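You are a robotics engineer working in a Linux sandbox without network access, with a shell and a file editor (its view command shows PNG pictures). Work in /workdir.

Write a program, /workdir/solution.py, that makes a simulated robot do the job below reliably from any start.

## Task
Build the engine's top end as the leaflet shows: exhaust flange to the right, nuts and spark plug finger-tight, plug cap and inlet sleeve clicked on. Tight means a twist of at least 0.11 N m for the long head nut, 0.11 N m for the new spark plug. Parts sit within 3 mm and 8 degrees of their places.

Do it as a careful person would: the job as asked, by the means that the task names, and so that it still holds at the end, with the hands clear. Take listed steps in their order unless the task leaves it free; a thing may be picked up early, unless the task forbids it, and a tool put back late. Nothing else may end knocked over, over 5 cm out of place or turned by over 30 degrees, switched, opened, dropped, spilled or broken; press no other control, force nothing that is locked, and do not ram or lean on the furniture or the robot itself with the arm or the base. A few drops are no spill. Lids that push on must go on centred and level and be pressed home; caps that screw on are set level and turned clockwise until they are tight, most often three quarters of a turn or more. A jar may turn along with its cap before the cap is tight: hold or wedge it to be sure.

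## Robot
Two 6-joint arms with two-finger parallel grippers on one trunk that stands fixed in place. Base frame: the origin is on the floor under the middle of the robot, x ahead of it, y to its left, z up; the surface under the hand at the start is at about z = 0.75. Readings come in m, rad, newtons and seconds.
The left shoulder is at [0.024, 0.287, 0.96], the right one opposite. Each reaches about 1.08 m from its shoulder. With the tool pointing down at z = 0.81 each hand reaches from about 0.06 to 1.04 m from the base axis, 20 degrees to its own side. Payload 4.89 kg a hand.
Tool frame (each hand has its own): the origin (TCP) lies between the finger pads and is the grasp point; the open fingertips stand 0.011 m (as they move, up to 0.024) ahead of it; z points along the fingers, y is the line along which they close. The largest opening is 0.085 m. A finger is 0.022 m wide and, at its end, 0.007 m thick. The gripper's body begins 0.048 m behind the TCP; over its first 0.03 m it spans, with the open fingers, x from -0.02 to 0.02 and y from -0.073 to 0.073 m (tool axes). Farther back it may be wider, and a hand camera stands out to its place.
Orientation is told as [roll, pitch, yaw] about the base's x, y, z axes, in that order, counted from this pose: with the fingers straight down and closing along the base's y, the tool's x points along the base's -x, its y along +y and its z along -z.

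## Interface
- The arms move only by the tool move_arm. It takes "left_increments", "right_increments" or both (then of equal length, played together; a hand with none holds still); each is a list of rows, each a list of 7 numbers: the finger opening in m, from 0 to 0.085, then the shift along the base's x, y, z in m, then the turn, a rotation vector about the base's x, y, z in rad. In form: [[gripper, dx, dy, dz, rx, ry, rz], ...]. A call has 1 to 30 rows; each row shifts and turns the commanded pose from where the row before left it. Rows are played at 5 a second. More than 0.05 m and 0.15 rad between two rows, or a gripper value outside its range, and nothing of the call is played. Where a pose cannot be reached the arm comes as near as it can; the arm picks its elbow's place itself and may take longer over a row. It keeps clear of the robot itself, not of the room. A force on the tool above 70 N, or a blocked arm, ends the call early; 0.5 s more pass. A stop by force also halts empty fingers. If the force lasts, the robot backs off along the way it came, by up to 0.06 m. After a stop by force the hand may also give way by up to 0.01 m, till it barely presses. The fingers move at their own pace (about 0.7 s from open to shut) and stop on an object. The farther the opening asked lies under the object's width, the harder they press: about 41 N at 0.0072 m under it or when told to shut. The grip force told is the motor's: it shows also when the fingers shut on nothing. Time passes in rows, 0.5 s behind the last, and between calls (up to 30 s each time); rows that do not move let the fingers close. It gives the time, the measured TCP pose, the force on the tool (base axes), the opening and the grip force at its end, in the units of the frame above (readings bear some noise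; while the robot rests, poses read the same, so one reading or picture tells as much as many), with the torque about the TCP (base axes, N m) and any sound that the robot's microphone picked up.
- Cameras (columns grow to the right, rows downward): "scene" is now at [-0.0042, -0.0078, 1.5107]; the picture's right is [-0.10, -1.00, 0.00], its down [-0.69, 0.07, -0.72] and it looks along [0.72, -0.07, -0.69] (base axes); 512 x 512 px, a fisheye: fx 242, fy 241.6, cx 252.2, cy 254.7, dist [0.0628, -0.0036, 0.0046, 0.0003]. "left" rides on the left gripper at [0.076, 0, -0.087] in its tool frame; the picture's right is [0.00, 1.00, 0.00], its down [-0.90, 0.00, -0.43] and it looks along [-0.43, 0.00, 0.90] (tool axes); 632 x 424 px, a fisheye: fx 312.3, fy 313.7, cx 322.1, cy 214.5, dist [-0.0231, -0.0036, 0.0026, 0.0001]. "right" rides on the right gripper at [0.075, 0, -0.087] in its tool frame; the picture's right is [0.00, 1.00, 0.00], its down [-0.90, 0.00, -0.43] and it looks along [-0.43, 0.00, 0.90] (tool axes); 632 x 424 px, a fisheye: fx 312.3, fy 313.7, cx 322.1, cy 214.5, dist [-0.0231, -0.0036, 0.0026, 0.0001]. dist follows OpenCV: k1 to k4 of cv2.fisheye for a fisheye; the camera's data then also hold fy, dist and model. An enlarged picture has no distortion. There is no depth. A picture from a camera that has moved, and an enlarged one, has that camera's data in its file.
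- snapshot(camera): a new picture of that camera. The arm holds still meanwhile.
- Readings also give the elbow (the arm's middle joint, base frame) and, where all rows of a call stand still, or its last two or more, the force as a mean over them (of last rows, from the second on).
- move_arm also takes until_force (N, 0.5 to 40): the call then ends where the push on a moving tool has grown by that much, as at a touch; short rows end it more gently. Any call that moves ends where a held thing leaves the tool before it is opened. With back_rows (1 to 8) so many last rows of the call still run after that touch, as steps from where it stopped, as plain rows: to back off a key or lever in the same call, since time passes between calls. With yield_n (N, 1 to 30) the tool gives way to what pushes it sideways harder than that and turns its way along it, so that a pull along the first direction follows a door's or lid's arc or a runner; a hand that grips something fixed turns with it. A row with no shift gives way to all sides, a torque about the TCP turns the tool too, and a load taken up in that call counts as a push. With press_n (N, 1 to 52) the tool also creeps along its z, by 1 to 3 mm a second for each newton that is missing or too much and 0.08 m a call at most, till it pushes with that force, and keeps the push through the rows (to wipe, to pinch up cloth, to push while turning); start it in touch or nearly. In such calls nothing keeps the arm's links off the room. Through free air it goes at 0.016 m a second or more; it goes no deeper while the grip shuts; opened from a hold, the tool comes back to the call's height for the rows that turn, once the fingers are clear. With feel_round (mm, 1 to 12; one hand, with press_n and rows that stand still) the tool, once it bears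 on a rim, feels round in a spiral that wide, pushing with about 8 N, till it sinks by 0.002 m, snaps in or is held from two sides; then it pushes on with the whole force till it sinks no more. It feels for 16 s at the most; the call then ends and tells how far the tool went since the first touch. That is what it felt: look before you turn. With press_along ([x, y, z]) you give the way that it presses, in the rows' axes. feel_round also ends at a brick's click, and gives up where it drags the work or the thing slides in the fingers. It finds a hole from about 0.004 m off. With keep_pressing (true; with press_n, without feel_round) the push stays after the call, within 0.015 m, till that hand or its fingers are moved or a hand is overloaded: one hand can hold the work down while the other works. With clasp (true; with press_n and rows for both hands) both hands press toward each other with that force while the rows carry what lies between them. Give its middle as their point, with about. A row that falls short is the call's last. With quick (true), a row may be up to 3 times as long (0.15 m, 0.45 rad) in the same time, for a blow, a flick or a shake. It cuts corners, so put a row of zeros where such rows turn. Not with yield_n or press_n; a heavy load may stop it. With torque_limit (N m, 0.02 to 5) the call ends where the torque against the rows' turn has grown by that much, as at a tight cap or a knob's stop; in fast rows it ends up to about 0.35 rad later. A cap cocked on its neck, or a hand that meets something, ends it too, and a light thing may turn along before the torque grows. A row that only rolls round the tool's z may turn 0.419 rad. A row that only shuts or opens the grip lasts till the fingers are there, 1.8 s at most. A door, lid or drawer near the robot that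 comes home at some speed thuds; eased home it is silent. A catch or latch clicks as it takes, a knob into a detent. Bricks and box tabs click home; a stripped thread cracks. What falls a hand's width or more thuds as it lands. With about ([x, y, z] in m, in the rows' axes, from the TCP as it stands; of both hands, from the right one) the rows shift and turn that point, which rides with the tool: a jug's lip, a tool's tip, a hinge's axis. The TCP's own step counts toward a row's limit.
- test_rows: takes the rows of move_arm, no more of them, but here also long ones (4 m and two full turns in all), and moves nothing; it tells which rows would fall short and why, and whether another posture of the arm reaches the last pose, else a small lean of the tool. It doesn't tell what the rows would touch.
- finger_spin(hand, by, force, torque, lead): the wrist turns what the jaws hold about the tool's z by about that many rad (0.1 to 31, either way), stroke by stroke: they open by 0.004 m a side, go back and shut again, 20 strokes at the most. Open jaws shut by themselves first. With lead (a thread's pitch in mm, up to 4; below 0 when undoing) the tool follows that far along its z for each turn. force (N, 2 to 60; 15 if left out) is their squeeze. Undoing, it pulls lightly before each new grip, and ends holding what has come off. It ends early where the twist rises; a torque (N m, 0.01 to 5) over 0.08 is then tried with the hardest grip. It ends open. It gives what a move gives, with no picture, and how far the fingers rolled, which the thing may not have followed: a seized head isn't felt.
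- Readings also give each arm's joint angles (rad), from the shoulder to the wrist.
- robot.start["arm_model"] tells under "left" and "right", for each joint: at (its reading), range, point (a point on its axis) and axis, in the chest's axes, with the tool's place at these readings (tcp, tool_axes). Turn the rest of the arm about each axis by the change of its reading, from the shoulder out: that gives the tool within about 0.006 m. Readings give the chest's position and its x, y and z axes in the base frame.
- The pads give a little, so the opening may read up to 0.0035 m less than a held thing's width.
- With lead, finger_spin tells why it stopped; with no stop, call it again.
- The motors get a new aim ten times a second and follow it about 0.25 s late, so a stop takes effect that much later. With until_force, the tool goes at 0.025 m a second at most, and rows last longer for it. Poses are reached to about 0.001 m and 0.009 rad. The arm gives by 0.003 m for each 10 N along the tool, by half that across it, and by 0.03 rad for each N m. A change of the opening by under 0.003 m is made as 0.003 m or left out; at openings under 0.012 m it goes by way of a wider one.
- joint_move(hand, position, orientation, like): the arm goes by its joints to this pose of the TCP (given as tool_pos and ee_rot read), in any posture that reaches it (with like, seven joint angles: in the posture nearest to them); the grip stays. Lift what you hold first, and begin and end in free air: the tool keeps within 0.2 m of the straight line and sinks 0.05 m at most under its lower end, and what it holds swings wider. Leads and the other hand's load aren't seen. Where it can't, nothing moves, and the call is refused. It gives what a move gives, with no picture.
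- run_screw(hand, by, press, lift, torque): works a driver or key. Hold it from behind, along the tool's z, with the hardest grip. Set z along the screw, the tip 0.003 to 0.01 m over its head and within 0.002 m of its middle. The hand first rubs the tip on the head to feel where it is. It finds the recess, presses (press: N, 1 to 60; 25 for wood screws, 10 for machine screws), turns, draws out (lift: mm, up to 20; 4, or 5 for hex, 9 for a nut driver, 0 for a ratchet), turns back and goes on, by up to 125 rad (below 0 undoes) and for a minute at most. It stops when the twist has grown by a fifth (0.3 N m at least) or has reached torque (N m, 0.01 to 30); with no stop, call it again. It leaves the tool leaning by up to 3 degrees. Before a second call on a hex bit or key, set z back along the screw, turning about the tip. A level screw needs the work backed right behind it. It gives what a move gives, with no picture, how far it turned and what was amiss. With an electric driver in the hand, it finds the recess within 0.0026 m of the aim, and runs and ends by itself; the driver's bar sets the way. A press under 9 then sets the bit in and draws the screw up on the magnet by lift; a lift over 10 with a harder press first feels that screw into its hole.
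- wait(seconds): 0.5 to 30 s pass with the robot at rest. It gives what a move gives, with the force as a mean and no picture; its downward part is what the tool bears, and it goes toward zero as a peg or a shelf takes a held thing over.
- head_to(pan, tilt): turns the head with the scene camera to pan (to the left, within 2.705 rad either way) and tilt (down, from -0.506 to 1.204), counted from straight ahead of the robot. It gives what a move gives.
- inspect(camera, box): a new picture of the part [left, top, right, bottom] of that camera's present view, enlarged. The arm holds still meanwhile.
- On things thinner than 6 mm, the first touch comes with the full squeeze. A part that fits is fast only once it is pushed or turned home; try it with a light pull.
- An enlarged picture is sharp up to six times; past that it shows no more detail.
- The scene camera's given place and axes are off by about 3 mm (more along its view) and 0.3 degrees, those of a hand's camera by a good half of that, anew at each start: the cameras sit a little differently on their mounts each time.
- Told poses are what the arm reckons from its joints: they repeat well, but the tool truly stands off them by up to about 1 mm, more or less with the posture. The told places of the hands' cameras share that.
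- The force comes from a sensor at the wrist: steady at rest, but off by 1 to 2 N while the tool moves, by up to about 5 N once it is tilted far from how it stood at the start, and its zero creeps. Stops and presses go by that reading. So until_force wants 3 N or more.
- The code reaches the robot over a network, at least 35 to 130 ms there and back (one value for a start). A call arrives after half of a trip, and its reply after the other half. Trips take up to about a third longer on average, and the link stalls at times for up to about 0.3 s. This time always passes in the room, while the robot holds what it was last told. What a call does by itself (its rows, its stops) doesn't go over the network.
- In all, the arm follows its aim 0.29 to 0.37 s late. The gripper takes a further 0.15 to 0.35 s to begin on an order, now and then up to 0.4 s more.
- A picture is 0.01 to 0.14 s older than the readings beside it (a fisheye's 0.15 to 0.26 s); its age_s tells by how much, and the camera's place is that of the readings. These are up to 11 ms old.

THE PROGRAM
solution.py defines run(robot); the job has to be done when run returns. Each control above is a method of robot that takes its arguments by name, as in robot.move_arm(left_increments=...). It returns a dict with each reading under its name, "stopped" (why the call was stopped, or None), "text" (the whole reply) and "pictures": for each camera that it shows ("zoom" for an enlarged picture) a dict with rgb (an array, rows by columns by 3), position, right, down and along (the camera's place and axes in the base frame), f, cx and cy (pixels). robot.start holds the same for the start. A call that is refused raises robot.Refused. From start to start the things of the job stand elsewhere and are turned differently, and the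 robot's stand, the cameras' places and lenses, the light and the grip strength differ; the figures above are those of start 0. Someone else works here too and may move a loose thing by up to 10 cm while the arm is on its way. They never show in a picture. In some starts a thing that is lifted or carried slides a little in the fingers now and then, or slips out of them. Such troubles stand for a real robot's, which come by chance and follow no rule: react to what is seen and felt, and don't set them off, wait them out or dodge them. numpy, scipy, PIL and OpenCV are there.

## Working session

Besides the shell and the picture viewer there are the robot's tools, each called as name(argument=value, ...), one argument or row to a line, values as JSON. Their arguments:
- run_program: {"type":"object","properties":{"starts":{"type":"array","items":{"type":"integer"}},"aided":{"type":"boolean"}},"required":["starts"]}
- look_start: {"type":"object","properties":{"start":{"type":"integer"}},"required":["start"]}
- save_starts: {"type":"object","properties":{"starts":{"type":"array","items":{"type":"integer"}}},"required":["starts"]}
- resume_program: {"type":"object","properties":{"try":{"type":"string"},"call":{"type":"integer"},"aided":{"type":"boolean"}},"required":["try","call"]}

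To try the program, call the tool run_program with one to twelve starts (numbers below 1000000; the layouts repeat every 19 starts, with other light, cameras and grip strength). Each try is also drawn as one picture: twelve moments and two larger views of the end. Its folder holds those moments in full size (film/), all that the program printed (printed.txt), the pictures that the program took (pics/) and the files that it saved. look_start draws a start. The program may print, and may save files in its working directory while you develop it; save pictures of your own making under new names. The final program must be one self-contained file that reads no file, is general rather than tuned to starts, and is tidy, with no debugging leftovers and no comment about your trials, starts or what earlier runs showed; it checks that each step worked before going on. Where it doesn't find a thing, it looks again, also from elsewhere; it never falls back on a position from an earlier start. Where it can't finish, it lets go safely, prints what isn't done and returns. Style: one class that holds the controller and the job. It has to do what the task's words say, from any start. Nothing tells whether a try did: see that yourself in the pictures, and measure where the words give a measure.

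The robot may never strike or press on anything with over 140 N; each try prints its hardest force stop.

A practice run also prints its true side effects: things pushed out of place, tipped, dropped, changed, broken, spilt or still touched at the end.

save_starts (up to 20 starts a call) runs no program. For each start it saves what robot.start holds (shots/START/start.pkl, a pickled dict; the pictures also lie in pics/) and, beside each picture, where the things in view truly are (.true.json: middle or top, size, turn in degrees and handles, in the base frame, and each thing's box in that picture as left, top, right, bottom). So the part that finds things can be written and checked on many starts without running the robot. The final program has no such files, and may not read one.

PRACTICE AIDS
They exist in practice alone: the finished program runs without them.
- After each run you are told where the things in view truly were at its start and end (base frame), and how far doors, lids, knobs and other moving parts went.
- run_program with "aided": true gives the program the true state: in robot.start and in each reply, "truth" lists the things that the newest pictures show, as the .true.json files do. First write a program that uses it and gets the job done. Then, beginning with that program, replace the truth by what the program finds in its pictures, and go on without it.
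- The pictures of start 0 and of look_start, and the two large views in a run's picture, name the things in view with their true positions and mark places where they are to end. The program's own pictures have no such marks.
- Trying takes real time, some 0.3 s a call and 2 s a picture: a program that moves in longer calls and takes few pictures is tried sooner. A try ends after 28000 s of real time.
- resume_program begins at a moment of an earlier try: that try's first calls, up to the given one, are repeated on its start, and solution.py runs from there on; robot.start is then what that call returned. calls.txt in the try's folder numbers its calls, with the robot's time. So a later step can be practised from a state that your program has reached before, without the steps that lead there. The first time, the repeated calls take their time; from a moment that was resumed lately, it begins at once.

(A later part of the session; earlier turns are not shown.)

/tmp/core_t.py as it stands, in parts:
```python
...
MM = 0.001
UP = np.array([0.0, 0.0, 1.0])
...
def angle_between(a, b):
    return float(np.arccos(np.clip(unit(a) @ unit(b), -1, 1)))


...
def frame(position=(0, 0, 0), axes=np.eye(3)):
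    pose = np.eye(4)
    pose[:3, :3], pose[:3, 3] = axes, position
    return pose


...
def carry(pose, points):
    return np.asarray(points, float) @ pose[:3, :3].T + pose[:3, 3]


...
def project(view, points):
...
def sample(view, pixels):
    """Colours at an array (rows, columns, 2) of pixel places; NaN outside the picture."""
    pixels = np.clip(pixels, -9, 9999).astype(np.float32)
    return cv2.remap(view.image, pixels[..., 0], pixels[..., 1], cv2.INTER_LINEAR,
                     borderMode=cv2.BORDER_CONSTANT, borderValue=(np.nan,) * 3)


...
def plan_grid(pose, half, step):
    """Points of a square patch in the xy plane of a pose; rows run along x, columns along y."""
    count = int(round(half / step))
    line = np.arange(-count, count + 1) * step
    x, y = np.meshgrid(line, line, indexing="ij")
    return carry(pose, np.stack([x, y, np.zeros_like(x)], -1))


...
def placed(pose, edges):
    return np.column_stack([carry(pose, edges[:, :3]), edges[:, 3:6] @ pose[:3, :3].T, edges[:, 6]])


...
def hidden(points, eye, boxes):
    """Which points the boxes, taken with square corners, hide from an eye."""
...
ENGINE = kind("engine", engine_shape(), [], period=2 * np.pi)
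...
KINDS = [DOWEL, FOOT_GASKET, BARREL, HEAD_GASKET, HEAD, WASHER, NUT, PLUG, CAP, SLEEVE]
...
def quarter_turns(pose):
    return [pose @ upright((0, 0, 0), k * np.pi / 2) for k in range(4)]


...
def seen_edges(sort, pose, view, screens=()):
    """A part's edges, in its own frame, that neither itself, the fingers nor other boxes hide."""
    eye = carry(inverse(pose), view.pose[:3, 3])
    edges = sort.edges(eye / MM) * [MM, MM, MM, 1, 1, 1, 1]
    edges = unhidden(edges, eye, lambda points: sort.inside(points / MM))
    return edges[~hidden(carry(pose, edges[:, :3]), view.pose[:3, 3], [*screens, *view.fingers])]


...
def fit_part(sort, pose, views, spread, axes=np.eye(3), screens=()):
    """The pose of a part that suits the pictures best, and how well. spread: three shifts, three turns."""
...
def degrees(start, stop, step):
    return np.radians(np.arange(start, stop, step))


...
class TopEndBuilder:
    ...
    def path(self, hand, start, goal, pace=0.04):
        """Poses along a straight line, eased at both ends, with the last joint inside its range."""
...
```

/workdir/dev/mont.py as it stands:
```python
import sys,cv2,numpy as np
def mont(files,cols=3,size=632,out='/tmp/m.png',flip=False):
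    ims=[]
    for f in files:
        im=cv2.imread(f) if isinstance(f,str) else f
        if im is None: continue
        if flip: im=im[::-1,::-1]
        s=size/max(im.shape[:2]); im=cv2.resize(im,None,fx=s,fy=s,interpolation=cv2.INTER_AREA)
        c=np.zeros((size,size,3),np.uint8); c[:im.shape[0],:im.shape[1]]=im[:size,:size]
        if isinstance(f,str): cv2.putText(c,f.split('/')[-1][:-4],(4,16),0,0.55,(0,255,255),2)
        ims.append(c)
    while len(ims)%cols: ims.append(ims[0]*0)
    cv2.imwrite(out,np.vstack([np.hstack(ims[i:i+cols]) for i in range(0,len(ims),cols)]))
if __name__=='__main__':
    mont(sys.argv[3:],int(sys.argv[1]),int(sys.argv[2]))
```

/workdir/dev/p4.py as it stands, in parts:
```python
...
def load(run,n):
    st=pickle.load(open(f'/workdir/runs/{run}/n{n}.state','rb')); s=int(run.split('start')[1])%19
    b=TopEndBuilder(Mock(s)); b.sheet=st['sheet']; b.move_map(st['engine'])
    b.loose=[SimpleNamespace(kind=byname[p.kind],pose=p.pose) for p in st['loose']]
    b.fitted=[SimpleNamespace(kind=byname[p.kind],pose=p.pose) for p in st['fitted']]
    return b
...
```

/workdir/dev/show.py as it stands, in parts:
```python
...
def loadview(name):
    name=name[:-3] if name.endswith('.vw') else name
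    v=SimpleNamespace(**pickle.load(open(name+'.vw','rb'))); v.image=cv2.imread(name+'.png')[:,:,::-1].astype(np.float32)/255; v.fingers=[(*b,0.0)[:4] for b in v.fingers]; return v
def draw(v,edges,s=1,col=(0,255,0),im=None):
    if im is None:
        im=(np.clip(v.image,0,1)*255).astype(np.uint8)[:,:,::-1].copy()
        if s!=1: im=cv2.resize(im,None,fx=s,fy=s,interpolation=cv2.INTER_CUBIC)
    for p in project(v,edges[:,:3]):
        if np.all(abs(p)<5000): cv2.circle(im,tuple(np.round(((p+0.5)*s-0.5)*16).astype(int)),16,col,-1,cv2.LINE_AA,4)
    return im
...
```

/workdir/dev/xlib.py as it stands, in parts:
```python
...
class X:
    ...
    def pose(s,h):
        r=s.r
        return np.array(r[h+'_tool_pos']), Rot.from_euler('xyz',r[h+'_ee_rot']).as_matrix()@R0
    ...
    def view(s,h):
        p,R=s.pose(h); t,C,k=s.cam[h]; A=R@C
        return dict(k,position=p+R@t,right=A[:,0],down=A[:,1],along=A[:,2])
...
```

```bash
cd /workdir && cat src/h_fit.py
```

```text
    # ------------------------------------------------------------ fitting

    def built_up(self, but=None):
        """The fitted parts that are tall enough to hide something, as boxes."""
        return [b for part in self.fitted if part.kind is not but and part.kind.height > 0.01 for b in solids(part.kind, part.pose)]

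    def engine_in(self, view, hand, guide, screens=()):
        """The engine's frame, shifted to where a picture shows the guide: the engine or a part on it."""
        engine = self.arms[hand].engine
        start = engine if guide is ENGINE else engine @ inverse(self.engine) @ next(part.pose for part in self.fitted if part.kind is guide)
        pose, quality = fit_part(guide, start, [view], [0.7 * MM, 0.7 * MM, 0.2 * MM, 0, 0, 0.001 if guide is ENGINE else 0.02],
                                 screens=[*screens, *self.built_up(but=guide)])
        return shifted(engine, (pose - start)[:3, 3] * [1, 1, 0]) if quality >= FAIR_FIT else engine

    def line_up(self, hand, seat, goal):
        """Hold the part just over the way into its seat. Gives the seat as this hand finds it."""
        arm, sort = self.arms[hand], seat.kind
        hover = self.pulled_in(hand, self.holding_at(hand, arm.engine @ goal, seat.entry + HOVER), 0.004)
        asides = [shifted(hover, 0.01 * UP + way * heading(yaw_of(hover) + side))
                  for way, side in ((-0.07, 0), (-0.085, 0.9), (-0.085, -0.9), (-0.1, 1.6), (-0.1, -1.6)) if is_large(sort)]
        asides = [pose for pose in asides if self.room(hand, pose, self.obstacles()) > 0.012]
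        self.travel(hand, asides[0] if asides else hover)
        view = self.look(hand, carry(arm.engine @ goal, [0, 0, seat.entry]), 0.06 if is_large(sort) else 0.045)
        pose = self.engine_in(view, hand, seat.guide, solids(sort, view.tool @ arm.held.grip)) @ goal
        if asides:
            self.travel(hand, hover)
        self.check_grip(hand)
        ready = self.holding_at(hand, pose, seat.entry + 2.5 * MM)
        if -1 < self.room(hand, ready, self.obstacles(), arm.opening) < -1.5 * MM or angle_between(ready[:3, 2], hover[:3, 2]) > 0.35:
            raise Setback(f"the {sort.name} sits askew in the fingers")
        self.settle(hand, ready)
        return pose

    def lower(self, hand, seat, pose):
        """Take the held part down into its seat, feeling round wherever it catches. Tells whether it went."""
        arm, height, slack = self.arms[hand], seat.free, (3 if is_large(seat.kind) else 1.5) * MM
        for _ in range(4):
            before = self.height_over(hand, pose)
            self.feel(hand, (height - before - seat.beyond) * UP, 5, 3 * MM if before - height > 0.012 else 1.5 * MM)
            if self.height_over(hand, pose) < height + slack:
                return True
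            self.play(hand, [arm.aim] * 3, press_n=8, feel_round=3, press_along=[0, 0, -1])
            if self.height_over(hand, pose) < height + slack:
                return True
            if self.height_over(hand, pose) > before - 4 * MM:
                return False
        return False

    def insert(self, hand, seat, goal):
        """Bring the held part into its seat as far as it goes freely. Gives the seat as this hand finds it."""
        height = seat.free
        for _ in range(3):
            pose = self.line_up(hand, seat, goal)
            if self.lower(hand, seat, pose):
                if seat.let_go and self.height_over(hand, pose) < height - 1.5 * MM:
                    self.feel(hand, (height - self.height_over(hand, pose)) * UP, 4)
                self.check_grip(hand, strict=False)
                if self.height_over(hand, pose) < height + 3 * MM:
                    return pose
            self.glide(hand, shifted(self.arms[hand].aim, (seat.entry + 6 * MM - self.height_over(hand, pose)) * UP), pace=0.012)
            self.check_grip(hand)
        raise Setback(f"the {seat.kind.name} does not go in")

    def screw_down(self, hand, seat, pose, grip):
        """Spin the part in the fingers until it is finger-tight. Tells whether it is."""
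        arm, sort = self.arms[hand], seat.kind
        for _ in range(7):
            self.reading = self.robot.finger_spin(hand=hand, by=31, lead=THREAD_PITCH, torque=FINGER_TIGHT)
            arm.aim, arm.opening, arm.held = self.tool(hand), self.gap(hand), None
            if self.reading["stopped"]:
                twists = re.findall(r"([0-9.]+) N m", self.reading["stopped"])
                return "rose to the torque" in self.reading["stopped"] or any(float(twist) >= TIGHT_ENOUGH for twist in twists)
            expected = upright((arm.aim @ inverse(grip.tool))[:3, 3], yaw_of(arm.aim @ inverse(grip.tool)))
            seen, quality = fit_part(sort, expected, [self.look_at(hand, sort, expected)], [0.5 * MM, 0.5 * MM, 2.5 * MM, 0, 0, 0.3])
            sunk = min((expected - seen)[2, 3], (expected - pose)[2, 3])
            if quality >= FAIR_FIT and sunk > MM:
                self.glide(hand, shifted(arm.aim, -sunk * UP))
        return False

    def finish(self, hand, seat, pose, grip):
        """Screw the part down if its step asks for that, let go and draw back. Tells whether it is fast."""
        self.delivered = True
        if seat.finish == "screw":
            fast = self.screw_down(hand, seat, pose, grip)
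        else:
            fast = seat.finish == "set"
            self.release(hand, 0.02 if seat.kind is FOOT_GASKET else RELEASE_PLAY)
        self.withdraw(hand, solids(seat.kind, shifted(pose, (seat.entry if seat.finish != "set" else 0) * UP)))
        return fast

    def fit_in_seat(self, hand, seat, view):
        """The pose, in the engine's frame, of a part in or over its seat that suits a picture best, and how well."""
        sort = seat.kind
        engine = self.engine_in(view, hand, seat.guide, solids(sort, self.engine @ seat.pose))
        screens = [] if sort.height > 0.02 or seat.pose[2, 3] > 0.1 else solids(ENGINE, engine)[6:]
        play = 1.2 * MM if is_large(sort) else 0.6 * MM
        fits = []
        for rise in [0, *np.arange(4 * MM, seat.entry + 4 * MM, 6 * MM)]:
            spread = [play, play, 2.2 * MM if rise else 0.7 * MM, 0.02, 0.02, 0.3 * (seat.finish == "screw") + 0.01]
            pose, quality = fit_part(sort, shifted(engine @ seat.pose, rise * UP), [view], spread, screens=screens)
            if sort is BARREL:
                turned, margin = flange_side(pose, view)
                pose = turned if margin > 0.15 else pose
            if sort.hue:
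                quality *= min(hue_share(sort, pose, engine, view) / 0.8, 1)
            fits.append((inverse(engine) @ pose, quality - 0.1 * (rise > 0) - 0.1 * (rise > max(seat.let_go, 0.014))))
            if quality > GOOD_FIT + 0.1:
                break
        return max(fits, key=lambda fit: fit[1])

    def find_in_seat(self, hand, seat):
        """Look at a seat, from further sides if in doubt. Gives the pose of the part in or over it, or None."""
        sort, place, fits = seat.kind, seat.pose[:3, 3], []
        outward = np.arctan2(place[1], place[0]) if place[:2].any() else np.pi
        self.arms[hand].opening = WIDE_OPEN
        for side in (0, 0.8, -0.8):
            self.fitted.append(SimpleNamespace(kind=sort, pose=shifted(self.engine @ seat.pose, 0.012 * UP)))
            try:
                view = self.look_from_above(hand, carry(self.engine @ seat.pose, [0, 0, sort.height]), 0.075, 0.21, 0.45, outward + side)
            finally:
                self.fitted.pop()
            fits += [] if view is None else [self.fit_in_seat(hand, seat, view)]
            if fits and fits[-1][1] > GOOD_FIT:
                break
        pose, quality = max(fits, key=lambda fit: fit[1], default=(None, 0))
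        return pose if quality > SEATED_FIT else None

    def touch(self, seat, place, rise, near):
        """Bring the fingertips down on a part that is at most rise above a place. Gives the hand that did."""
        boxes = self.obstacles()
        ways = [(self.station_cost(hand, pose @ poke.tool, poke.width, rise, boxes) + poke.cost
                 + 30 * np.linalg.norm((pose @ poke.tool - near)[:2, 3]), hand, poke, pose @ poke.tool)
                for hand in HANDS for pose in likenesses(seat.kind, self.engine @ place) for poke in seat.kind.pokes]
        cost, hand, poke, tool = min(ways, key=lambda way: way[0])
        if cost == np.inf:
            raise Setback(f"the {seat.kind.name} cannot be pressed down")
        self.take_over(hand)
        self.arms[hand].opening = poke.width
        self.travel(hand, shifted(self.arms[hand].engine @ inverse(self.engine) @ tool, (rise + 0.012) * UP))
        self.feel(hand, -(rise + 0.017) * UP, 4, 2.5 * MM)
        return hand

    def press_down(self, seat, near):
        """Press one side of a gasket that hangs on the studs down. Gives the place pressed."""
        hand = self.touch(seat, seat.pose, seat.let_go, near)
        pressed = self.tool(hand)
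        self.withdraw(hand)
        return pressed

    def click_on(self, seat, found):
        """Press a part harder and harder until it is heard to snap home. Tells whether it was."""
        hand = self.touch(seat, seat.pose, (found - seat.pose)[2, 3] + 3 * MM, self.engine @ seat.pose)
        arm = self.arms[hand]
        for force in (15, 28, 40, 52):
            self.play(hand, [arm.aim] * 5, press_n=force, press_along=[0, 0, -1])
            if self.snapped:
                break
        self.play(hand, [arm.aim] * 3, press_n=1, press_along=[0, 0, -1])
        self.withdraw(hand, solids(seat.kind, self.engine @ found))
        return self.snapped

    def rework(self, seat, found):
        """Take hold again of a part that is not home yet and finish it. Tells whether it is then fast."""
        part = sighting(seat.kind, self.engine @ found, None)
        move = self.fitting_move(part, seat)
        if move is None:
            raise Setback(f"the {seat.kind.name} cannot be taken hold of again")
        hand, arm = move.hand, self.arms[move.hand]
        pose = arm.engine @ inverse(self.engine) @ move.start
        self.take_over(hand)
        arm.opening = move.opening
        self.travel(hand, self.hover_over(pose @ move.grip.tool, seat.kind, pose))
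        if self.feel(hand, (pose @ move.grip.tool - arm.aim)[:3, 3], 6, 4 * MM):
            raise Setback(f"a finger came down on something beside the {seat.kind.name}")
        self.take_hold(hand, seat.kind, pose, move.grip)
        home = shifted(pose, (seat.pose - found)[2, 3] * UP)
        if seat.finish == "set":
            self.lower(hand, seat, home)
        return self.finish(hand, seat, home, move.grip)

    # ------------------------------------------------------------ the job

    def put_back(self, hand):
        """Take the held part back to where it came from or, failing that, lower it where it is."""
        arm = self.arms[hand]
        for _ in range(2):
            try:
                self.withdraw(hand, berth=BERTH)
                self.check_grip(hand, strict=False)
                return self.set_down(hand, arm.held.home, blind=True)
            except Setback as trouble:
                print(f"While putting it back: {trouble}.")
                if not self.is_holding(hand):
                    return None
        return self.feel(hand, (self.engine - arm.aim)[2, 3] * UP, 4, 4 * MM)

    def recover(self, seat):
        """After a setback: put back what is still held, get both hands empty and clear, and look for what has fallen."""
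        fallen = []
        for hand in HANDS:
            arm = self.arms[hand]
            if self.is_parked(hand):
                continue
            self.play(hand, [arm.aim] * 2)
            if self.is_holding(hand) and not self.delivered:
                self.put_back(hand)
            if arm.held is not None and not self.is_holding(hand):
                self.last_seen = (self.tool(hand) @ arm.held.grip)[:3, 3]
                self.delivered |= np.linalg.norm((self.last_seen - (self.engine @ seat.pose)[:3, 3])[:2]) < 5 * MM
                fallen.append(arm.held.kind)
            self.release(hand)
            self.withdraw(hand)
        if fallen and not self.delivered:
            self.survey(fallen, self.last_seen, 1)

    def install(self, seat):
        """Carry out one step of the leaflet and see that it worked."""
        self.mishaps, self.delivered = [], False
        hand, fast, side, presses, upset = HANDS[0], False, self.engine, 0, False
        for _ in range(ATTEMPTS):
            try:
                if upset:
                    self.recover(seat)
                    upset = False
                if not self.delivered:
                    move = self.fetch(seat)
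                    hand, side = move.hand, move.goal @ move.grip.tool
                    fast, presses, self.snapped = False, 0, False
                    goal = shifted(inverse(self.engine) @ move.goal, -seat.let_go * UP)
                    fast = self.finish(hand, seat, self.insert(hand, seat, goal), move.grip)
                found = self.find_in_seat(hand, seat)
                if found is not None and is_home(seat, found) and (fast or seat.finish == "set" or presses > 1):
                    self.fitted.append(SimpleNamespace(kind=seat.kind, pose=self.engine @ upright(seat.pose[:3, 3], yaw_of(found))))
                    return
                if seat.kind is FOOT_GASKET:
                    side = self.engine @ upright((0, 0, 0), np.pi / 2) @ inverse(self.engine) @ self.press_down(seat, side)
                elif found is not None and seat.finish == "click":
                    fast, presses = self.click_on(seat, found), presses + 1
                elif found is not None:
                    fast = self.rework(seat, found)
                else:
                    self.delivered, self.last_seen = False, self.engine[:3, 3]
                    raise Setback(f"the {seat.kind.name} is not in its place")
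            except (Setback, self.robot.Refused) as trouble:
                print(f"Trying again: {trouble}.")
                upset = True
        raise Unfinished(f"the {seat.kind.name} could not be fitted")

    def prepare(self):
        self.find_station()
        for hand in HANDS:
            if not any(self.calibrate(hand) > GOOD_FIT for _ in range(3)):
                raise Unfinished(f"the {hand} camera cannot make out the engine")
            self.move_map(self.arms[hand].engine)
        self.last_seen = carry(self.engine, [-0.08, -0.46, 0])
        for effort in range(2):
            self.survey(KINDS, self.last_seen, effort)

    def stand_down(self):
        """End with both hands empty and clear of the work."""
        for attempt in range(3):
            try:
                if attempt or any(arm.held is not None for arm in self.arms.values()):
                    self.recover(LEAFLET[min(len(self.fitted), len(LEAFLET) - 1)])
                for hand in HANDS:
                    self.park(hand)
                return
            except (Setback, self.robot.Refused) as trouble:
                print(f"While drawing back: {trouble}.")

    def build(self):
        try:
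            self.prepare()
            for seat in LEAFLET:
                self.install(seat)
        except (Setback, Unfinished, self.robot.Refused) as trouble:
            print(f"Stopped: {trouble}.")
        if self.engine is not None:
            self.stand_down()
        left = [seat.kind.name for seat in LEAFLET[len(self.fitted):]]
        print("Not done: " + ", ".join(left) + "." if left else "The top end is built.")


def run(robot):
    TopEndBuilder(robot).build()
```

```bash
cd /workdir && cat dev/t.py dev/harness.py dev/xbase.py dev/full.py dev/ov.py dev/rep.sh; ls dev; ls runs | tail -20
```

```text
import sys,pickle,glob,json,os,time
sys.path.insert(0,'/workdir/dev'); sys.path.insert(0,'/workdir')
from mont import mont
exec(compile(''.join(open(f).read() for f in sorted(glob.glob('/workdir/src/*.py'))),'/tmp/core_t.py','exec'))
open('/tmp/core_t.py','w').write(''.join(open(f).read() for f in sorted(glob.glob('/workdir/src/*.py'))))
np.set_printoptions(precision=4,suppress=True,linewidth=170)
exec(open('/workdir/dev/show.py').read())


# ======================================================================= DEV
import pickle, time, sys, os
np.set_printoptions(precision=4,suppress=True,linewidth=170)
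exec(open('/workdir/dev/show.py').read())
def why(b,hand,pose,opening=None,boxes=None):
    a=b.arms[hand]; B=boxes or b.obstacles(); L=b.arm_balls(hand,pose)
    if L is None: return f'unreachable spare {b.spare_reach(hand,pose):.3f} roll {b.roll(hand,pose):.2f}'
    hb=hand_balls(a.opening if opening is None else opening); n=len(hb)
    if a.held: hb=np.vstack([hb,load_balls(a.held)])
    balls=np.vstack([L,np.column_stack([carry(pose,hb[:,:3]),hb[:,3]])]); D=box_distances(balls[:,:3],B)-balls[:,3:]; i,j=np.unravel_index(D.argmin(),D.shape)
    return f'room {D.min()*1000:.1f} ball {"arm%d"%i if i<len(L) else ("hand" if i-len(L)<n else "load",np.round(hb[i-len(L)]*1000))} box {j} at {np.round((B[j][0]-b.engine[:3,3])*1000)} half {np.round(B[j][2]*1000)}'
sys.path.insert(0,'/workdir')
import traceback
_fit_part=fit_part
LOG=SimpleNamespace(n=0,tag='')
def fit_part(sort,pose,views,spread,axes=np.eye(3),screens=()):
    p,q=_fit_part(sort,pose,views,spread,axes,screens); v=views[-1]; LOG.n+=1
    name=f"{LOG.n:03d}_{sort.name.split()[-1]}_{sys._getframe(1).f_code.co_name}"
    if sys._getframe(1).f_code.co_name!='fit_in_seat' or q>.25: print(f"    fit {name} q {q:.2f} d {np.round(axes.T@(middle_of(sort,p)-middle_of(sort,pose))*1000,1)} t {np.round(np.degrees(axes.T@turn_between(pose[:3,:3],p[:3,:3])),1)}")
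    if sys._getframe(1).f_code.co_name=='fit_in_seat' and q<.25: return p,q
    if not hasattr(v,'name'): v.name=name; dumpview(v,name)
    pickle.dump(dict(view=v.name,views=[getattr(w,'name',None) for w in views],kind=sort.name,start=pose,end=p,spread=spread,axes=axes,screens=list(screens),q=q),open(name+'.fit','wb'))
    return p,q
class Spy:
    def __init__(s,robot): s._r=robot; s.start=robot.start; s.Refused=robot.Refused; s.n=0
    def __getattr__(s,name):
        f=getattr(s._r,name)
        def g(**k):
            s.n+=1; r=f(**k)
            if name=='finger_spin': s.owner.reading=r; s.owner.say(k['hand'],'spin')
            return r
        return g
BY={k.name:k for k in KINDS}
class X(TopEndBuilder):
    def __init__(s,robot,state=None):
        robot=Spy(robot); robot.owner=s
        if not state: return super().__init__(robot)
        st=pickle.load(open(state,'rb')); robot.n=st.pop('calls'); s.__dict__.update(st); s.robot=robot; s.reading=robot.start; s.mishaps=[]
        for p in s.loose+s.fitted+[a.held for a in s.arms.values() if a.held]: p.kind=BY[p.kind]
        for p in s.loose: p.pattern=None if p.pattern is None else PART_LOOKS[p.pattern]
    def save(s,name):
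        st={k:v for k,v in s.__dict__.items() if k not in('robot','reading','mishaps')}; st['calls']=s.robot.n
        cp=lambda p:SimpleNamespace(**{**vars(p),'kind':p.kind.name})
        st['loose']=[cp(p) for p in s.loose]; st['fitted']=[cp(p) for p in s.fitted]
        for p in st['loose']: p.views=[]; p.pattern=None if p.pattern is None else [q is p.pattern for q in PART_LOOKS].index(True)
        st['arms']={h:SimpleNamespace(**{**vars(a),'held':a.held and cp(a.held)}) for h,a in s.arms.items()}
        pickle.dump(st,open(name+'.state','wb')); print('STATE',name,'call',s.robot.n,'clock',s.reading['clock'])
    def mm(s,p): return np.round((np.asarray(p)-s.engine[:3,3])*1000,1)
    def say(s,hand,what):
        r=s.reading; t=s.tool(hand); a=s.arms[hand]
        txt=' | '.join(l.split(';')[0] for l in r.get('text','').split('\n') if not l.startswith(('left','right','clock','chest','head'))).replace('the force on the tool changed by as much as was asked','FORCE')
        part=f" part {s.mm((t@a.held.grip)[:3,3])}" if a.held else ''
        print(f"{r['clock']:6.1f} #{s.robot.n} {hand[0]} {what}: tcp {s.mm(t[:3,3])}{part} F {np.round(s.force(hand),1)} gap {s.gap(hand)*1000:.1f}/{r[hand+'_finger_force']} {txt}")
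    def play(s,hand,poses,**o):
        r=super().play(hand,poses,**o)
        if o or r or 'sound' in s.reading['text']: s.say(hand,' '.join(f'{k}={v}' for k,v in o.items() if k!='press_along'))
        return r
    def set_jaws(s,hand,o): super().set_jaws(hand,o); s.say(hand,f'jaws {o*1000:.1f}')
    def settle(s,hand,g): super().settle(hand,g); s.say(hand,f'settled {np.round((s.tool(hand)-g)[:3,3]*1000,1)}')
    def shot(s,hand,point,radius,name):
        v=s.look(hand,np.array(point),radius); LOG.n+=1; dumpview(v,f'{LOG.n:03d}_{name}'); return v
    def travel(s,hand,goal,*a):
        try: super().travel(hand,goal,*a)
        except Setback as e:
            if 'no clear' in str(e): print('TRAVEL FAIL',why(s,hand,s.arms[hand].aim),'->',why(s,hand,goal))
            raise
    def take_stock(s,view,centre,reach,sought=(),lenience=1.0):
        old=list(s.loose); super().take_stock(view,centre,reach,sought,lenience); LOG.n+=1
        dumpview(view,f'{LOG.n:03d}_stock',aim=centre,engine=s.engine,sheet=s.sheet)
        mid=lambda p:middle_of(p.kind,p.pose)
        d=lambda p:f"{p.kind.name.split()[-1]}{'L'*is_lying(p.pose)}{s.mm(mid(p))[:2].round().astype(int).tolist()}{p.score:.1f}"
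        new=lambda A,B:[d(p) for p in A if not any(q.kind is p.kind and np.linalg.norm(mid(p)-mid(q))<.006 for q in B)]
        print(f"    stock {LOG.n:03d} at {s.mm(centre)[:2].round()} +",*new(s.loose,old),'-',*new(old,s.loose))
    def pick(s,m):
        print(f"  pick {m.part.kind.name} {m.hand} at {s.mm(middle_of(m.part.kind,m.start))} lean {np.degrees(angle_between((m.start@m.grip.tool)[:3,2],-UP)):.0f} w {m.grip.width*1000:.0f}/{m.opening*1000:.0f} cost {m.cost:.1f} ->",'seat' if m.fits else (s.mm(m.goal[:3,3]),'L'*is_lying(m.goal)))
        super().pick(m)
    def find_in_seat(s,hand,seat):
        f=super().find_in_seat(hand,seat)
        print('  SEAT',seat.kind.name,None if f is None else (np.round((f-seat.pose)[:3,3]*1000,1),round(np.degrees(angle_between(f[:3,2],UP)),1))); return f
    def install(s,seat):
        s.save(f'n{len(s.fitted)}'); print('=====',len(s.fitted),seat.kind.name); super().install(seat)
    def calibrate(s,hand):
        q=super().calibrate(hand); print('cal',hand,round(q,2),s.arms[hand].engine[:3,3]); return q
def run(robot):
    X(robot).build()
# ov.py RUNDIR cols size n1 n2 ... : overlays of fits / plain views
from t import *
by={k.name:k for k in KINDS+[ENGINE]}
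d='/workdir/runs/'+sys.argv[1]; ims=[]
for n in sys.argv[4:]:
    f=glob.glob(f'{d}/{int(n):03d}_*.fit')
    if f:
        F=pickle.load(open(f[0],'rb')); v=loadview(d+'/'+F['view']); K=by[F['kind']]; im=draw(v,placed(F['end'],seen_edges(K,F['end'],v,F['screens']))); t=os.path.basename(f[0])[:-4]+f" {F['q']:.2f}"
    else:
        f=glob.glob(f'{d}/{int(n):03d}_*.png'); im=cv2.imread(f[0]); t=os.path.basename(f[0])[:-4]
    cv2.putText(im,t,(4,22),0,.75,(0,255,255),2); ims.append(im)
mont(ims,int(sys.argv[2]),int(sys.argv[3]))
#!/bin/bash
# rep.sh RUNPREFIX : short report of dev runs
for d in /workdir/runs/$1*; do echo "#### $d"; grep -n "Trying\|While\|Stopped\|Not done\|is built\|Traceback\|Error\|TRAVEL\|SEAT.*None" $d/printed.txt | cut -c1-220; grep -c "  pick" $d/printed.txt; done
__pycache__
c1.py
c2.py
c3.py
c4.py
d1.py
d2.py
d3.py
d4.py
d5.py
d7.py
d8.py
d9.py
e1.py
e2.py
e3.py
e4.py
e5.py
e6.py
ed.py
expo.py
full.py
harness.py
m2.py
m3.py
m4.py
m5.py
m_engine.py
m_parts.py
meas.py
mock.py
mont.py
ov.py
p1.py
p2.py
p3.py
p4.py
p5.py
p6.py
p7.py
p8.py
q.py
rep.sh
res.py
runmock.py
s53.py
s53b.py
s53c.py
s53d.py
short.py
show.py
state.txt
t.py
x1.py
x2.py
x3.py
x4.py
x5.py
x6.py
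x7.py
x_flat.py
x_hold.py
x_sleeve.py
x_station.py
x_wash.py
xbase.py
xlib.py
044_start1014
044_start1030
044_start1036
044_start1068
044_start53
045_start10
045_start1014
045_start53
046_start53
046_start61
046_start62
046_start63
046_start64
046_start65
046_start66
046_start67
046_start68
046_start69
046_start70
046_start71
```

```bash
cd /workdir && cat dev/show.py dev/p4.py; ls runs/046_start70 | grep head; cd dev && python3 ov.py 046_start70 3 520 104 105 106 107 117
```

```text
def mkview(pic):
    return make_view(pic)
def lv(f): return mkview(pickle.load(open(f+'.pkl','rb')))
def movedview(v,d):
    return SimpleNamespace(**{**vars(v),'pose':v.pose@frame(d[:3],turn(d[3:6]))})
def dumpview(v,name,**extra):
    d={k:x for k,x in vars(v).items() if k not in('image','features')}; d.update(extra)
    cv2.imwrite(name+'.png',(np.clip(v.image,0,1)*255+0.5).astype(np.uint8)[:,:,::-1]); pickle.dump(d,open(name+'.vw','wb'))
def loadview(name):
    name=name[:-3] if name.endswith('.vw') else name
    v=SimpleNamespace(**pickle.load(open(name+'.vw','rb'))); v.image=cv2.imread(name+'.png')[:,:,::-1].astype(np.float32)/255; v.fingers=[(*b,0.0)[:4] for b in v.fingers]; return v
def draw(v,edges,s=1,col=(0,255,0),im=None):
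    if im is None:
        im=(np.clip(v.image,0,1)*255).astype(np.uint8)[:,:,::-1].copy()
        if s!=1: im=cv2.resize(im,None,fx=s,fy=s,interpolation=cv2.INTER_CUBIC)
    for p in project(v,edges[:,:3]):
        if np.all(abs(p)<5000): cv2.circle(im,tuple(np.round(((p+0.5)*s-0.5)*16).astype(int)),16,col,-1,cv2.LINE_AA,4)
    return im
def drawpart(v,sort,pose,**k): return draw(v,placed(pose,seen_edges(sort,pose,v)),**k)
def ortho(v,pose,half,step,grid=None):
    im=np.nan_to_num(sample(v,project(v,plan_grid(pose,half,step))))[::-1,::-1,::-1]
    im=(np.clip(im,0,1)*255).astype(np.uint8).copy(); n=im.shape[0]
    if grid:
        for k in range(-int(half/grid),int(half/grid)+1):
            p=int(round((n-1)/2-k*grid/step))
            o=im.copy(); cv2.line(o,(p,0),(p,n),(0,255,255),1); cv2.line(o,(0,p),(n,p),(0,255,255),1); im=cv2.addWeighted(o,0.25,im,0.75,0)
            cv2.putText(im,f'{k*grid*1000:.0f}',(p+1,n-4),0,0.35,(0,255,255),1); cv2.putText(im,f'{k*grid*1000:.0f}',(1,p-2),0,0.35,(0,255,255),1)
    return im
def truth_pose(t,K):
    c=np.array(t['centre']); yaw=np.radians(t['yaw'])
    if t['tilt']>45:
        p=lying(c,yaw+LYING_YAW); return shifted(p,-p[:3,2]*K.height/2)
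    p=upright(c-UP*K.height/2,yaw)
    if K is BARREL: p=p@frame([-.007,0,0])
    if K is NUT or K is PLUG: p=p@upright([0,0,0],np.pi/2)
    return p
LYING_YAW=-np.pi/2
def colours(view, points): return sample(view, project(view, points)[None])[0]
# planner check from a saved state: p4.py RUN N
from p1 import *
def load(run,n):
    st=pickle.load(open(f'/workdir/runs/{run}/n{n}.state','rb')); s=int(run.split('start')[1])%19
    b=TopEndBuilder(Mock(s)); b.sheet=st['sheet']; b.move_map(st['engine'])
    b.loose=[SimpleNamespace(kind=byname[p.kind],pose=p.pose) for p in st['loose']]
    b.fitted=[SimpleNamespace(kind=byname[p.kind],pose=p.pose) for p in st['fitted']]
    return b
if __name__=='__main__':
    b=load(sys.argv[1],int(sys.argv[2])); seat=LEAFLET[int(sys.argv[2])]
    for part in b.parts_of(seat.kind):
        print(np.round((part.pose[:3,3]-b.engine[:3,3])*1000),part.pose[:3,2])
        sort=part.kind
        for g in (sort.grips if is_upright(part.pose) else sort.side_grips):
            t=part.pose@g.tool; h=b.headroom(t,g.width); t=shifted(t,h*UP)
            print(round(g.width*1000),round(g.cost,2),round(h*1000,1),why(b,'right',t,g.width+.0045,b.obstacles(but=part)[1:]),round(b.room('right',t,b.obstacles()[:1],g.width)*1000,1))
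        print(len(b.picks(part))); t0=time.time(); m=b.next_move([part],seat); print(m and desc(b,m),time.time()-t0)
104_head_measure.fit
104_head_measure.png
104_head_measure.vw
105_head_measure.fit
106_head_measure.fit
107_head_measure.fit
107_head_measure.png
107_head_measure.vw
108_head_check_grip.fit
108_head_check_grip.png
108_head_check_grip.vw
110_head_check_grip.fit
110_head_check_grip.png
110_head_check_grip.vw
111_head_check_grip.fit
112_head_check_grip.fit
113_head_check_grip.fit
113_head_check_grip.png
113_head_check_grip.vw
114_head_check_grip.fit
115_head_check_grip.fit
117_head_fit_in_seat.fit
118_head_fit_in_seat.fit
119_head_fit_in_seat.fit
125_head_fit_in_seat.fit
126_head_fit_in_seat.fit
127_head_fit_in_seat.fit
133_head_fit_in_seat.fit
134_head_fit_in_seat.fit
135_head_fit_in_seat.fit
271_head_engine_in.fit
271_head_engine_in.png
271_head_engine_in.vw
275_head_engine_in.fit
275_head_engine_in.png
275_head_engine_in.vw
```

View /tmp/m.png

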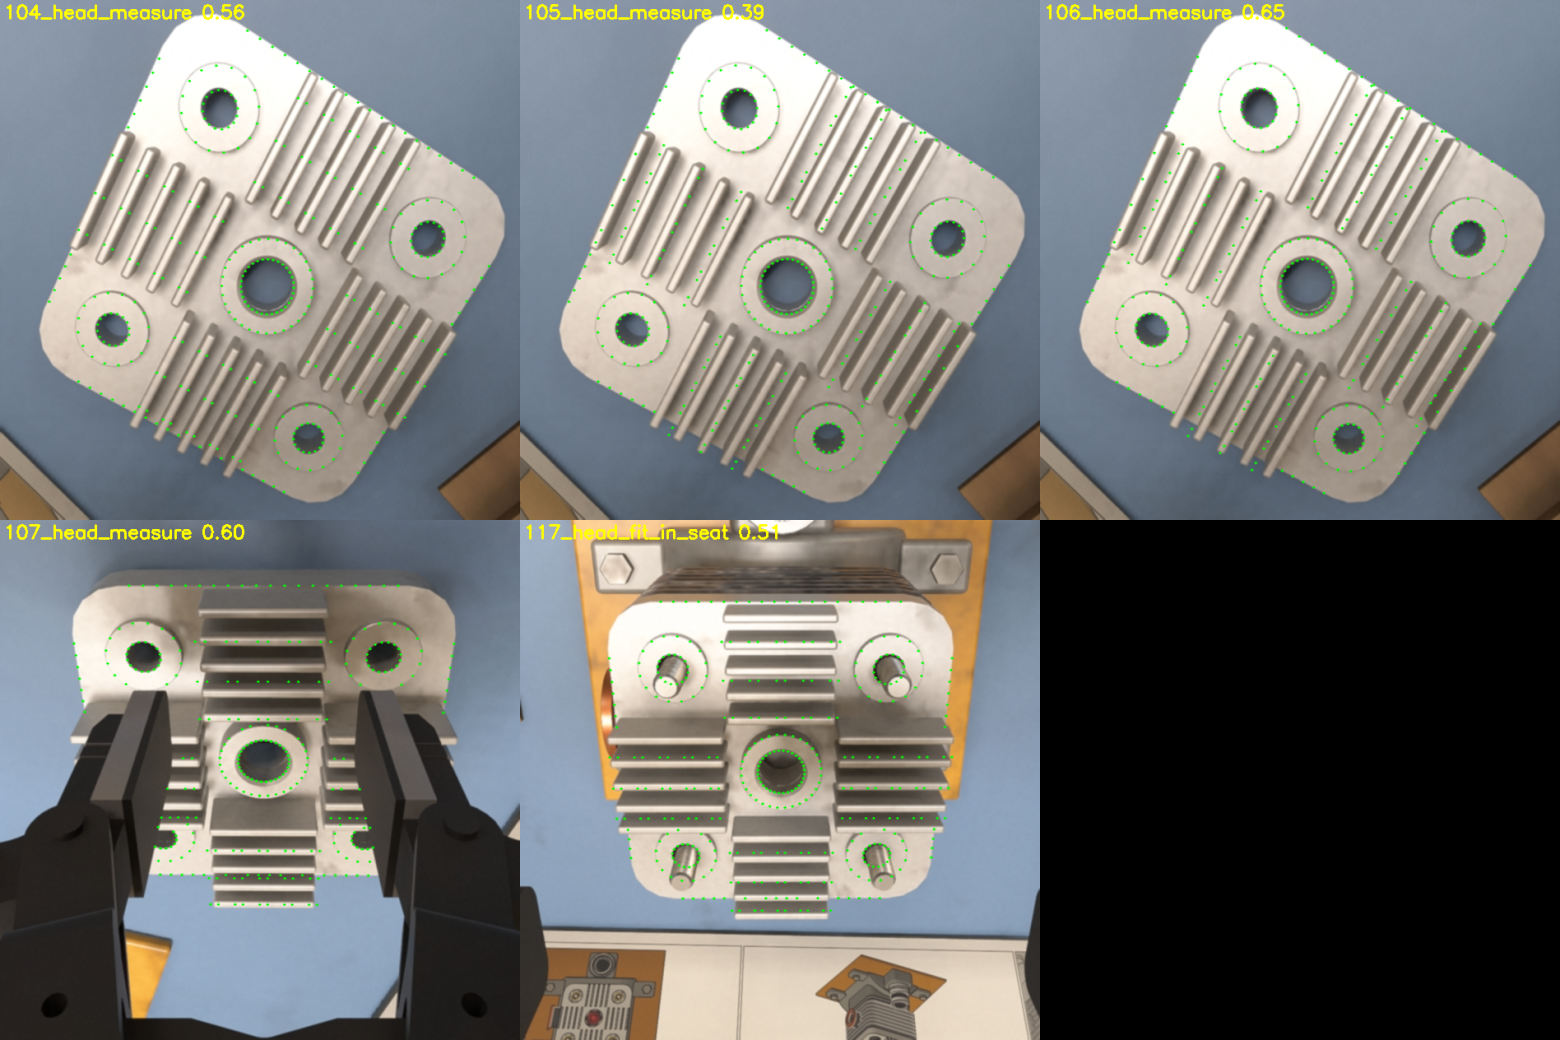

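```bash
cd /workdir/dev && cat > f1.py <<'EOF'
from t import *
def fin_ratio(pose, view, z=27, d=0.8):
    group = plan_grid(frame([34 * MM, 0, z * MM]), 10 * MM, MM).reshape(-1, 3)
    spots = np.array([carry(way, group) for way in quarter_turns(pose)])
    ok=~hidden(spots.reshape(-1,3),view.pose[:3,3],view.fingers).reshape(spots.shape[:2])
    across, along = (np.nanmean(abs(sample(view, project(view, spots + d*MM * axis)) - sample(view, project(view, spots - d*MM * axis)))[ok])
                     for axis in pose[:3, :2].T)
    return across/along
res=[]
for d in sorted(glob.glob('/workdir/runs/0[34]*')):
    out=[]
    for f in sorted(glob.glob(d+'/*_head_*.fit')):
        F=pickle.load(open(f,'rb'))
        if F['kind']!='cylinder head' or F['q']<.4 or 'engine_in' in f or 'check' in f: continue
        v=loadview(d+'/'+F['view']); r=fin_ratio(F['end'],v); out.append(f"{os.path.basename(f)[:3]}{'s' if 'seat' in f else ''}:{F['q']:.2f}/{r:.2f}")
    if out: print(os.path.basename(d),*out[:9])
EOF
python3 f1.py
```

```text
033_start20 087:0.82/22.24 088:0.68/0.05 089:0.73/6.10 095s:0.66/9.36
033_start21 071:0.58/10.44 072:0.51/0.10 073:0.73/6.51 079s:0.68/8.61
033_start22 069:0.83/22.35 070:0.66/0.04 071:0.72/6.65 077s:0.65/9.45 078s:0.65/9.43 079s:0.65/9.40
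033_start25 085:0.87/17.04 086:0.68/0.06 087:0.78/3.82 093s:0.70/8.65
035_start27 110:0.81/12.25 111:0.62/0.08 112:0.76/8.13 118s:0.66/10.11
035_start30 115:0.80/13.31 116:0.61/0.07 117:0.74/6.30
035_start31 145:0.86/15.76 146:0.67/0.06 147:0.78/4.03 153s:0.66/9.36
035_start33 070:0.81/25.43 071:0.67/0.04 072:0.76/6.17 078s:0.69/7.79
036_start38 101:0.87/14.28 102:0.67/0.07 103:0.76/4.92 109s:0.70/9.42
036_start39 089:0.82/20.76 090:0.68/0.05 091:0.76/6.01 097s:0.65/9.93 098s:0.68/9.75
036_start42 105:0.81/9.09 106:0.62/0.11 107:0.78/6.88 113s:0.62/8.26 114s:0.63/8.22 115s:0.64/8.21
036_start43 069:0.64/28.91 070:0.61/0.03 071:0.59/9.11 079s:0.61/9.95 080s:0.62/9.86 081s:0.64/9.79
036_start45 087:0.67/19.46 088:0.55/0.05 089:0.55/0.05 090:0.66/9.61 100s:0.71/7.28
036_start47 111:0.86/20.64 112:0.68/0.05 113:0.77/7.11 119s:0.68/9.03
036_start48 108:0.76/13.09 109:0.54/0.08 110:0.62/0.08 111:0.70/5.91 117s:0.56/6.47 118s:0.57/6.44 119s:0.55/6.42
039_start49 087:0.76/12.74 088:0.59/0.08 089:0.68/5.26 095s:0.66/8.52
039_start51 068:0.77/20.30 069:0.66/0.05 070:0.77/6.35 076s:0.69/8.79
039_start52 070:0.83/21.03 071:0.65/0.05 072:0.72/7.04 078s:0.64/8.31 079s:0.66/8.27
039_start54 065:0.87/16.53 066:0.65/0.06 123:0.84/17.40 124:0.66/0.06 125:0.78/6.60 131s:0.72/9.12
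039_start55 088:0.79/22.96 089:0.69/0.04 090:0.72/5.61 096s:0.66/9.19
039_start57 092:0.87/16.43 093:0.67/0.06 094:0.75/4.27 100s:0.68/8.08
039_start58 089:0.80/22.58 090:0.67/0.04 091:0.75/5.56 097s:0.67/8.66
039_start59 085:0.76/11.60 086:0.58/0.09 087:0.71/7.15 093s:0.69/9.13
039_start60 084:0.81/22.18 085:0.66/0.05 086:0.75/5.67 092s:0.65/8.03
046_start53 071:0.82/21.15 072:0.67/0.05 073:0.78/5.76 079s:0.68/8.44
046_start62 087:0.86/15.67 088:0.66/0.06 089:0.79/3.88 095s:0.64/10.17 096s:0.66/10.14
046_start63 088:0.84/15.60 089:0.65/0.06 090:0.71/3.57 096s:0.68/8.85
046_start64 080:0.64/20.20 081:0.61/0.05 082:0.57/6.68 088s:0.55/6.66 089s:0.56/6.59 090s:0.55/6.58
046_start65 089:0.84/11.77 090:0.61/0.09 091:0.79/7.06 097s:0.69/9.42
046_start66 076:0.84/21.29 077:0.67/0.05 078:0.74/6.78 084s:0.66/8.88
046_start67 096:0.79/11.49 097:0.60/0.09 098:0.71/5.85 104s:0.57/5.47 105s:0.58/5.45 106s:0.56/5.45
046_start68 090:0.84/12.05 091:0.65/0.08 092:0.75/5.64 098s:0.63/8.67 099s:0.65/8.64 100s:0.65/8.60
046_start69 090:0.88/15.90 091:0.67/0.06 092:0.76/3.38 098s:0.67/8.50
046_start70 104:0.56/21.01 106:0.65/0.05 107:0.60/0.09 117s:0.51/0.03 118s:0.51/0.03 119s:0.51/0.03 125s:0.51/0.05 126s:0.51/0.05 127s:0.51/0.05
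046_start71 073:0.83/20.99 074:0.69/0.05 075:0.76/6.16 081s:0.69/7.08
```

```bash
cd /workdir/dev && cat > f2.py <<'EOF'
from t import *
by={k.name:k for k in KINDS+[ENGINE]}
ims=[]
for run,n in [('046_start70',104),('046_start64',80),('033_start21',71),('036_start43',69),('036_start45',87),('046_start69',90)]:
    d='/workdir/runs/'+run; F=pickle.load(open(glob.glob(f'{d}/{n:03d}_*.fit')[0],'rb')); v=loadview(d+'/'+F['view']); K=by[F['kind']]
    im=draw(v,placed(F['end'],seen_edges(K,F['end'],v,F['screens']))); cv2.putText(im,f"{run} {F['q']:.2f}",(4,22),0,.75,(0,255,255),2); ims.append(im)
    p,q=fit_part(K,F['end'],[v],[1*MM,1*MM,8*MM,.03,.03,.02]); print(run,F['q'],q,np.round((p-F['end'])[:3,3]*1000,1),np.degrees(angle_between(p[:3,2],UP)),F['end'][2,3], v.pose[:3,3]-F['end'][:3,3])
mont(ims,3,560)
EOF
python3 f2.py
```

```text
046_start70 0.5632723569869995 0.8125865459442139 [-0.2 -0.3  1.9] 0.4524492459534727 0.7497705268978146 [-0.0287 -0.0278  0.2966]
046_start64 0.6382343769073486 0.6542978882789612 [ 0.  -0.   0.1] 0.3240235291494676 0.7506379233644113 [-0.0879 -0.0368  0.281 ]
033_start21 0.5804829597473145 0.7638885974884033 [ 0.2 -0.5  1.5] 0.24275338832086193 0.7500058212932763 [ 0.012  -0.0983  0.2827]
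036_start43 0.6382389664649963 0.6399168372154236 [ 0.1 -0.  -0.1] 0.11727285301844868 0.7510320727675184 [-0.0872  0.0385  0.2811]
036_start45 0.6728944778442383 0.6711117029190063 [-0.1 -0.   0.2] 0.09348437660879419 0.7504711550862064 [-0.1306 -0.0729  0.2596]
046_start69 0.8763440847396851 0.8867924809455872 [0.1 0.  0.3] 0.2662318703805147 0.7510052280982147 [0.0168 0.0411 0.3002]
```

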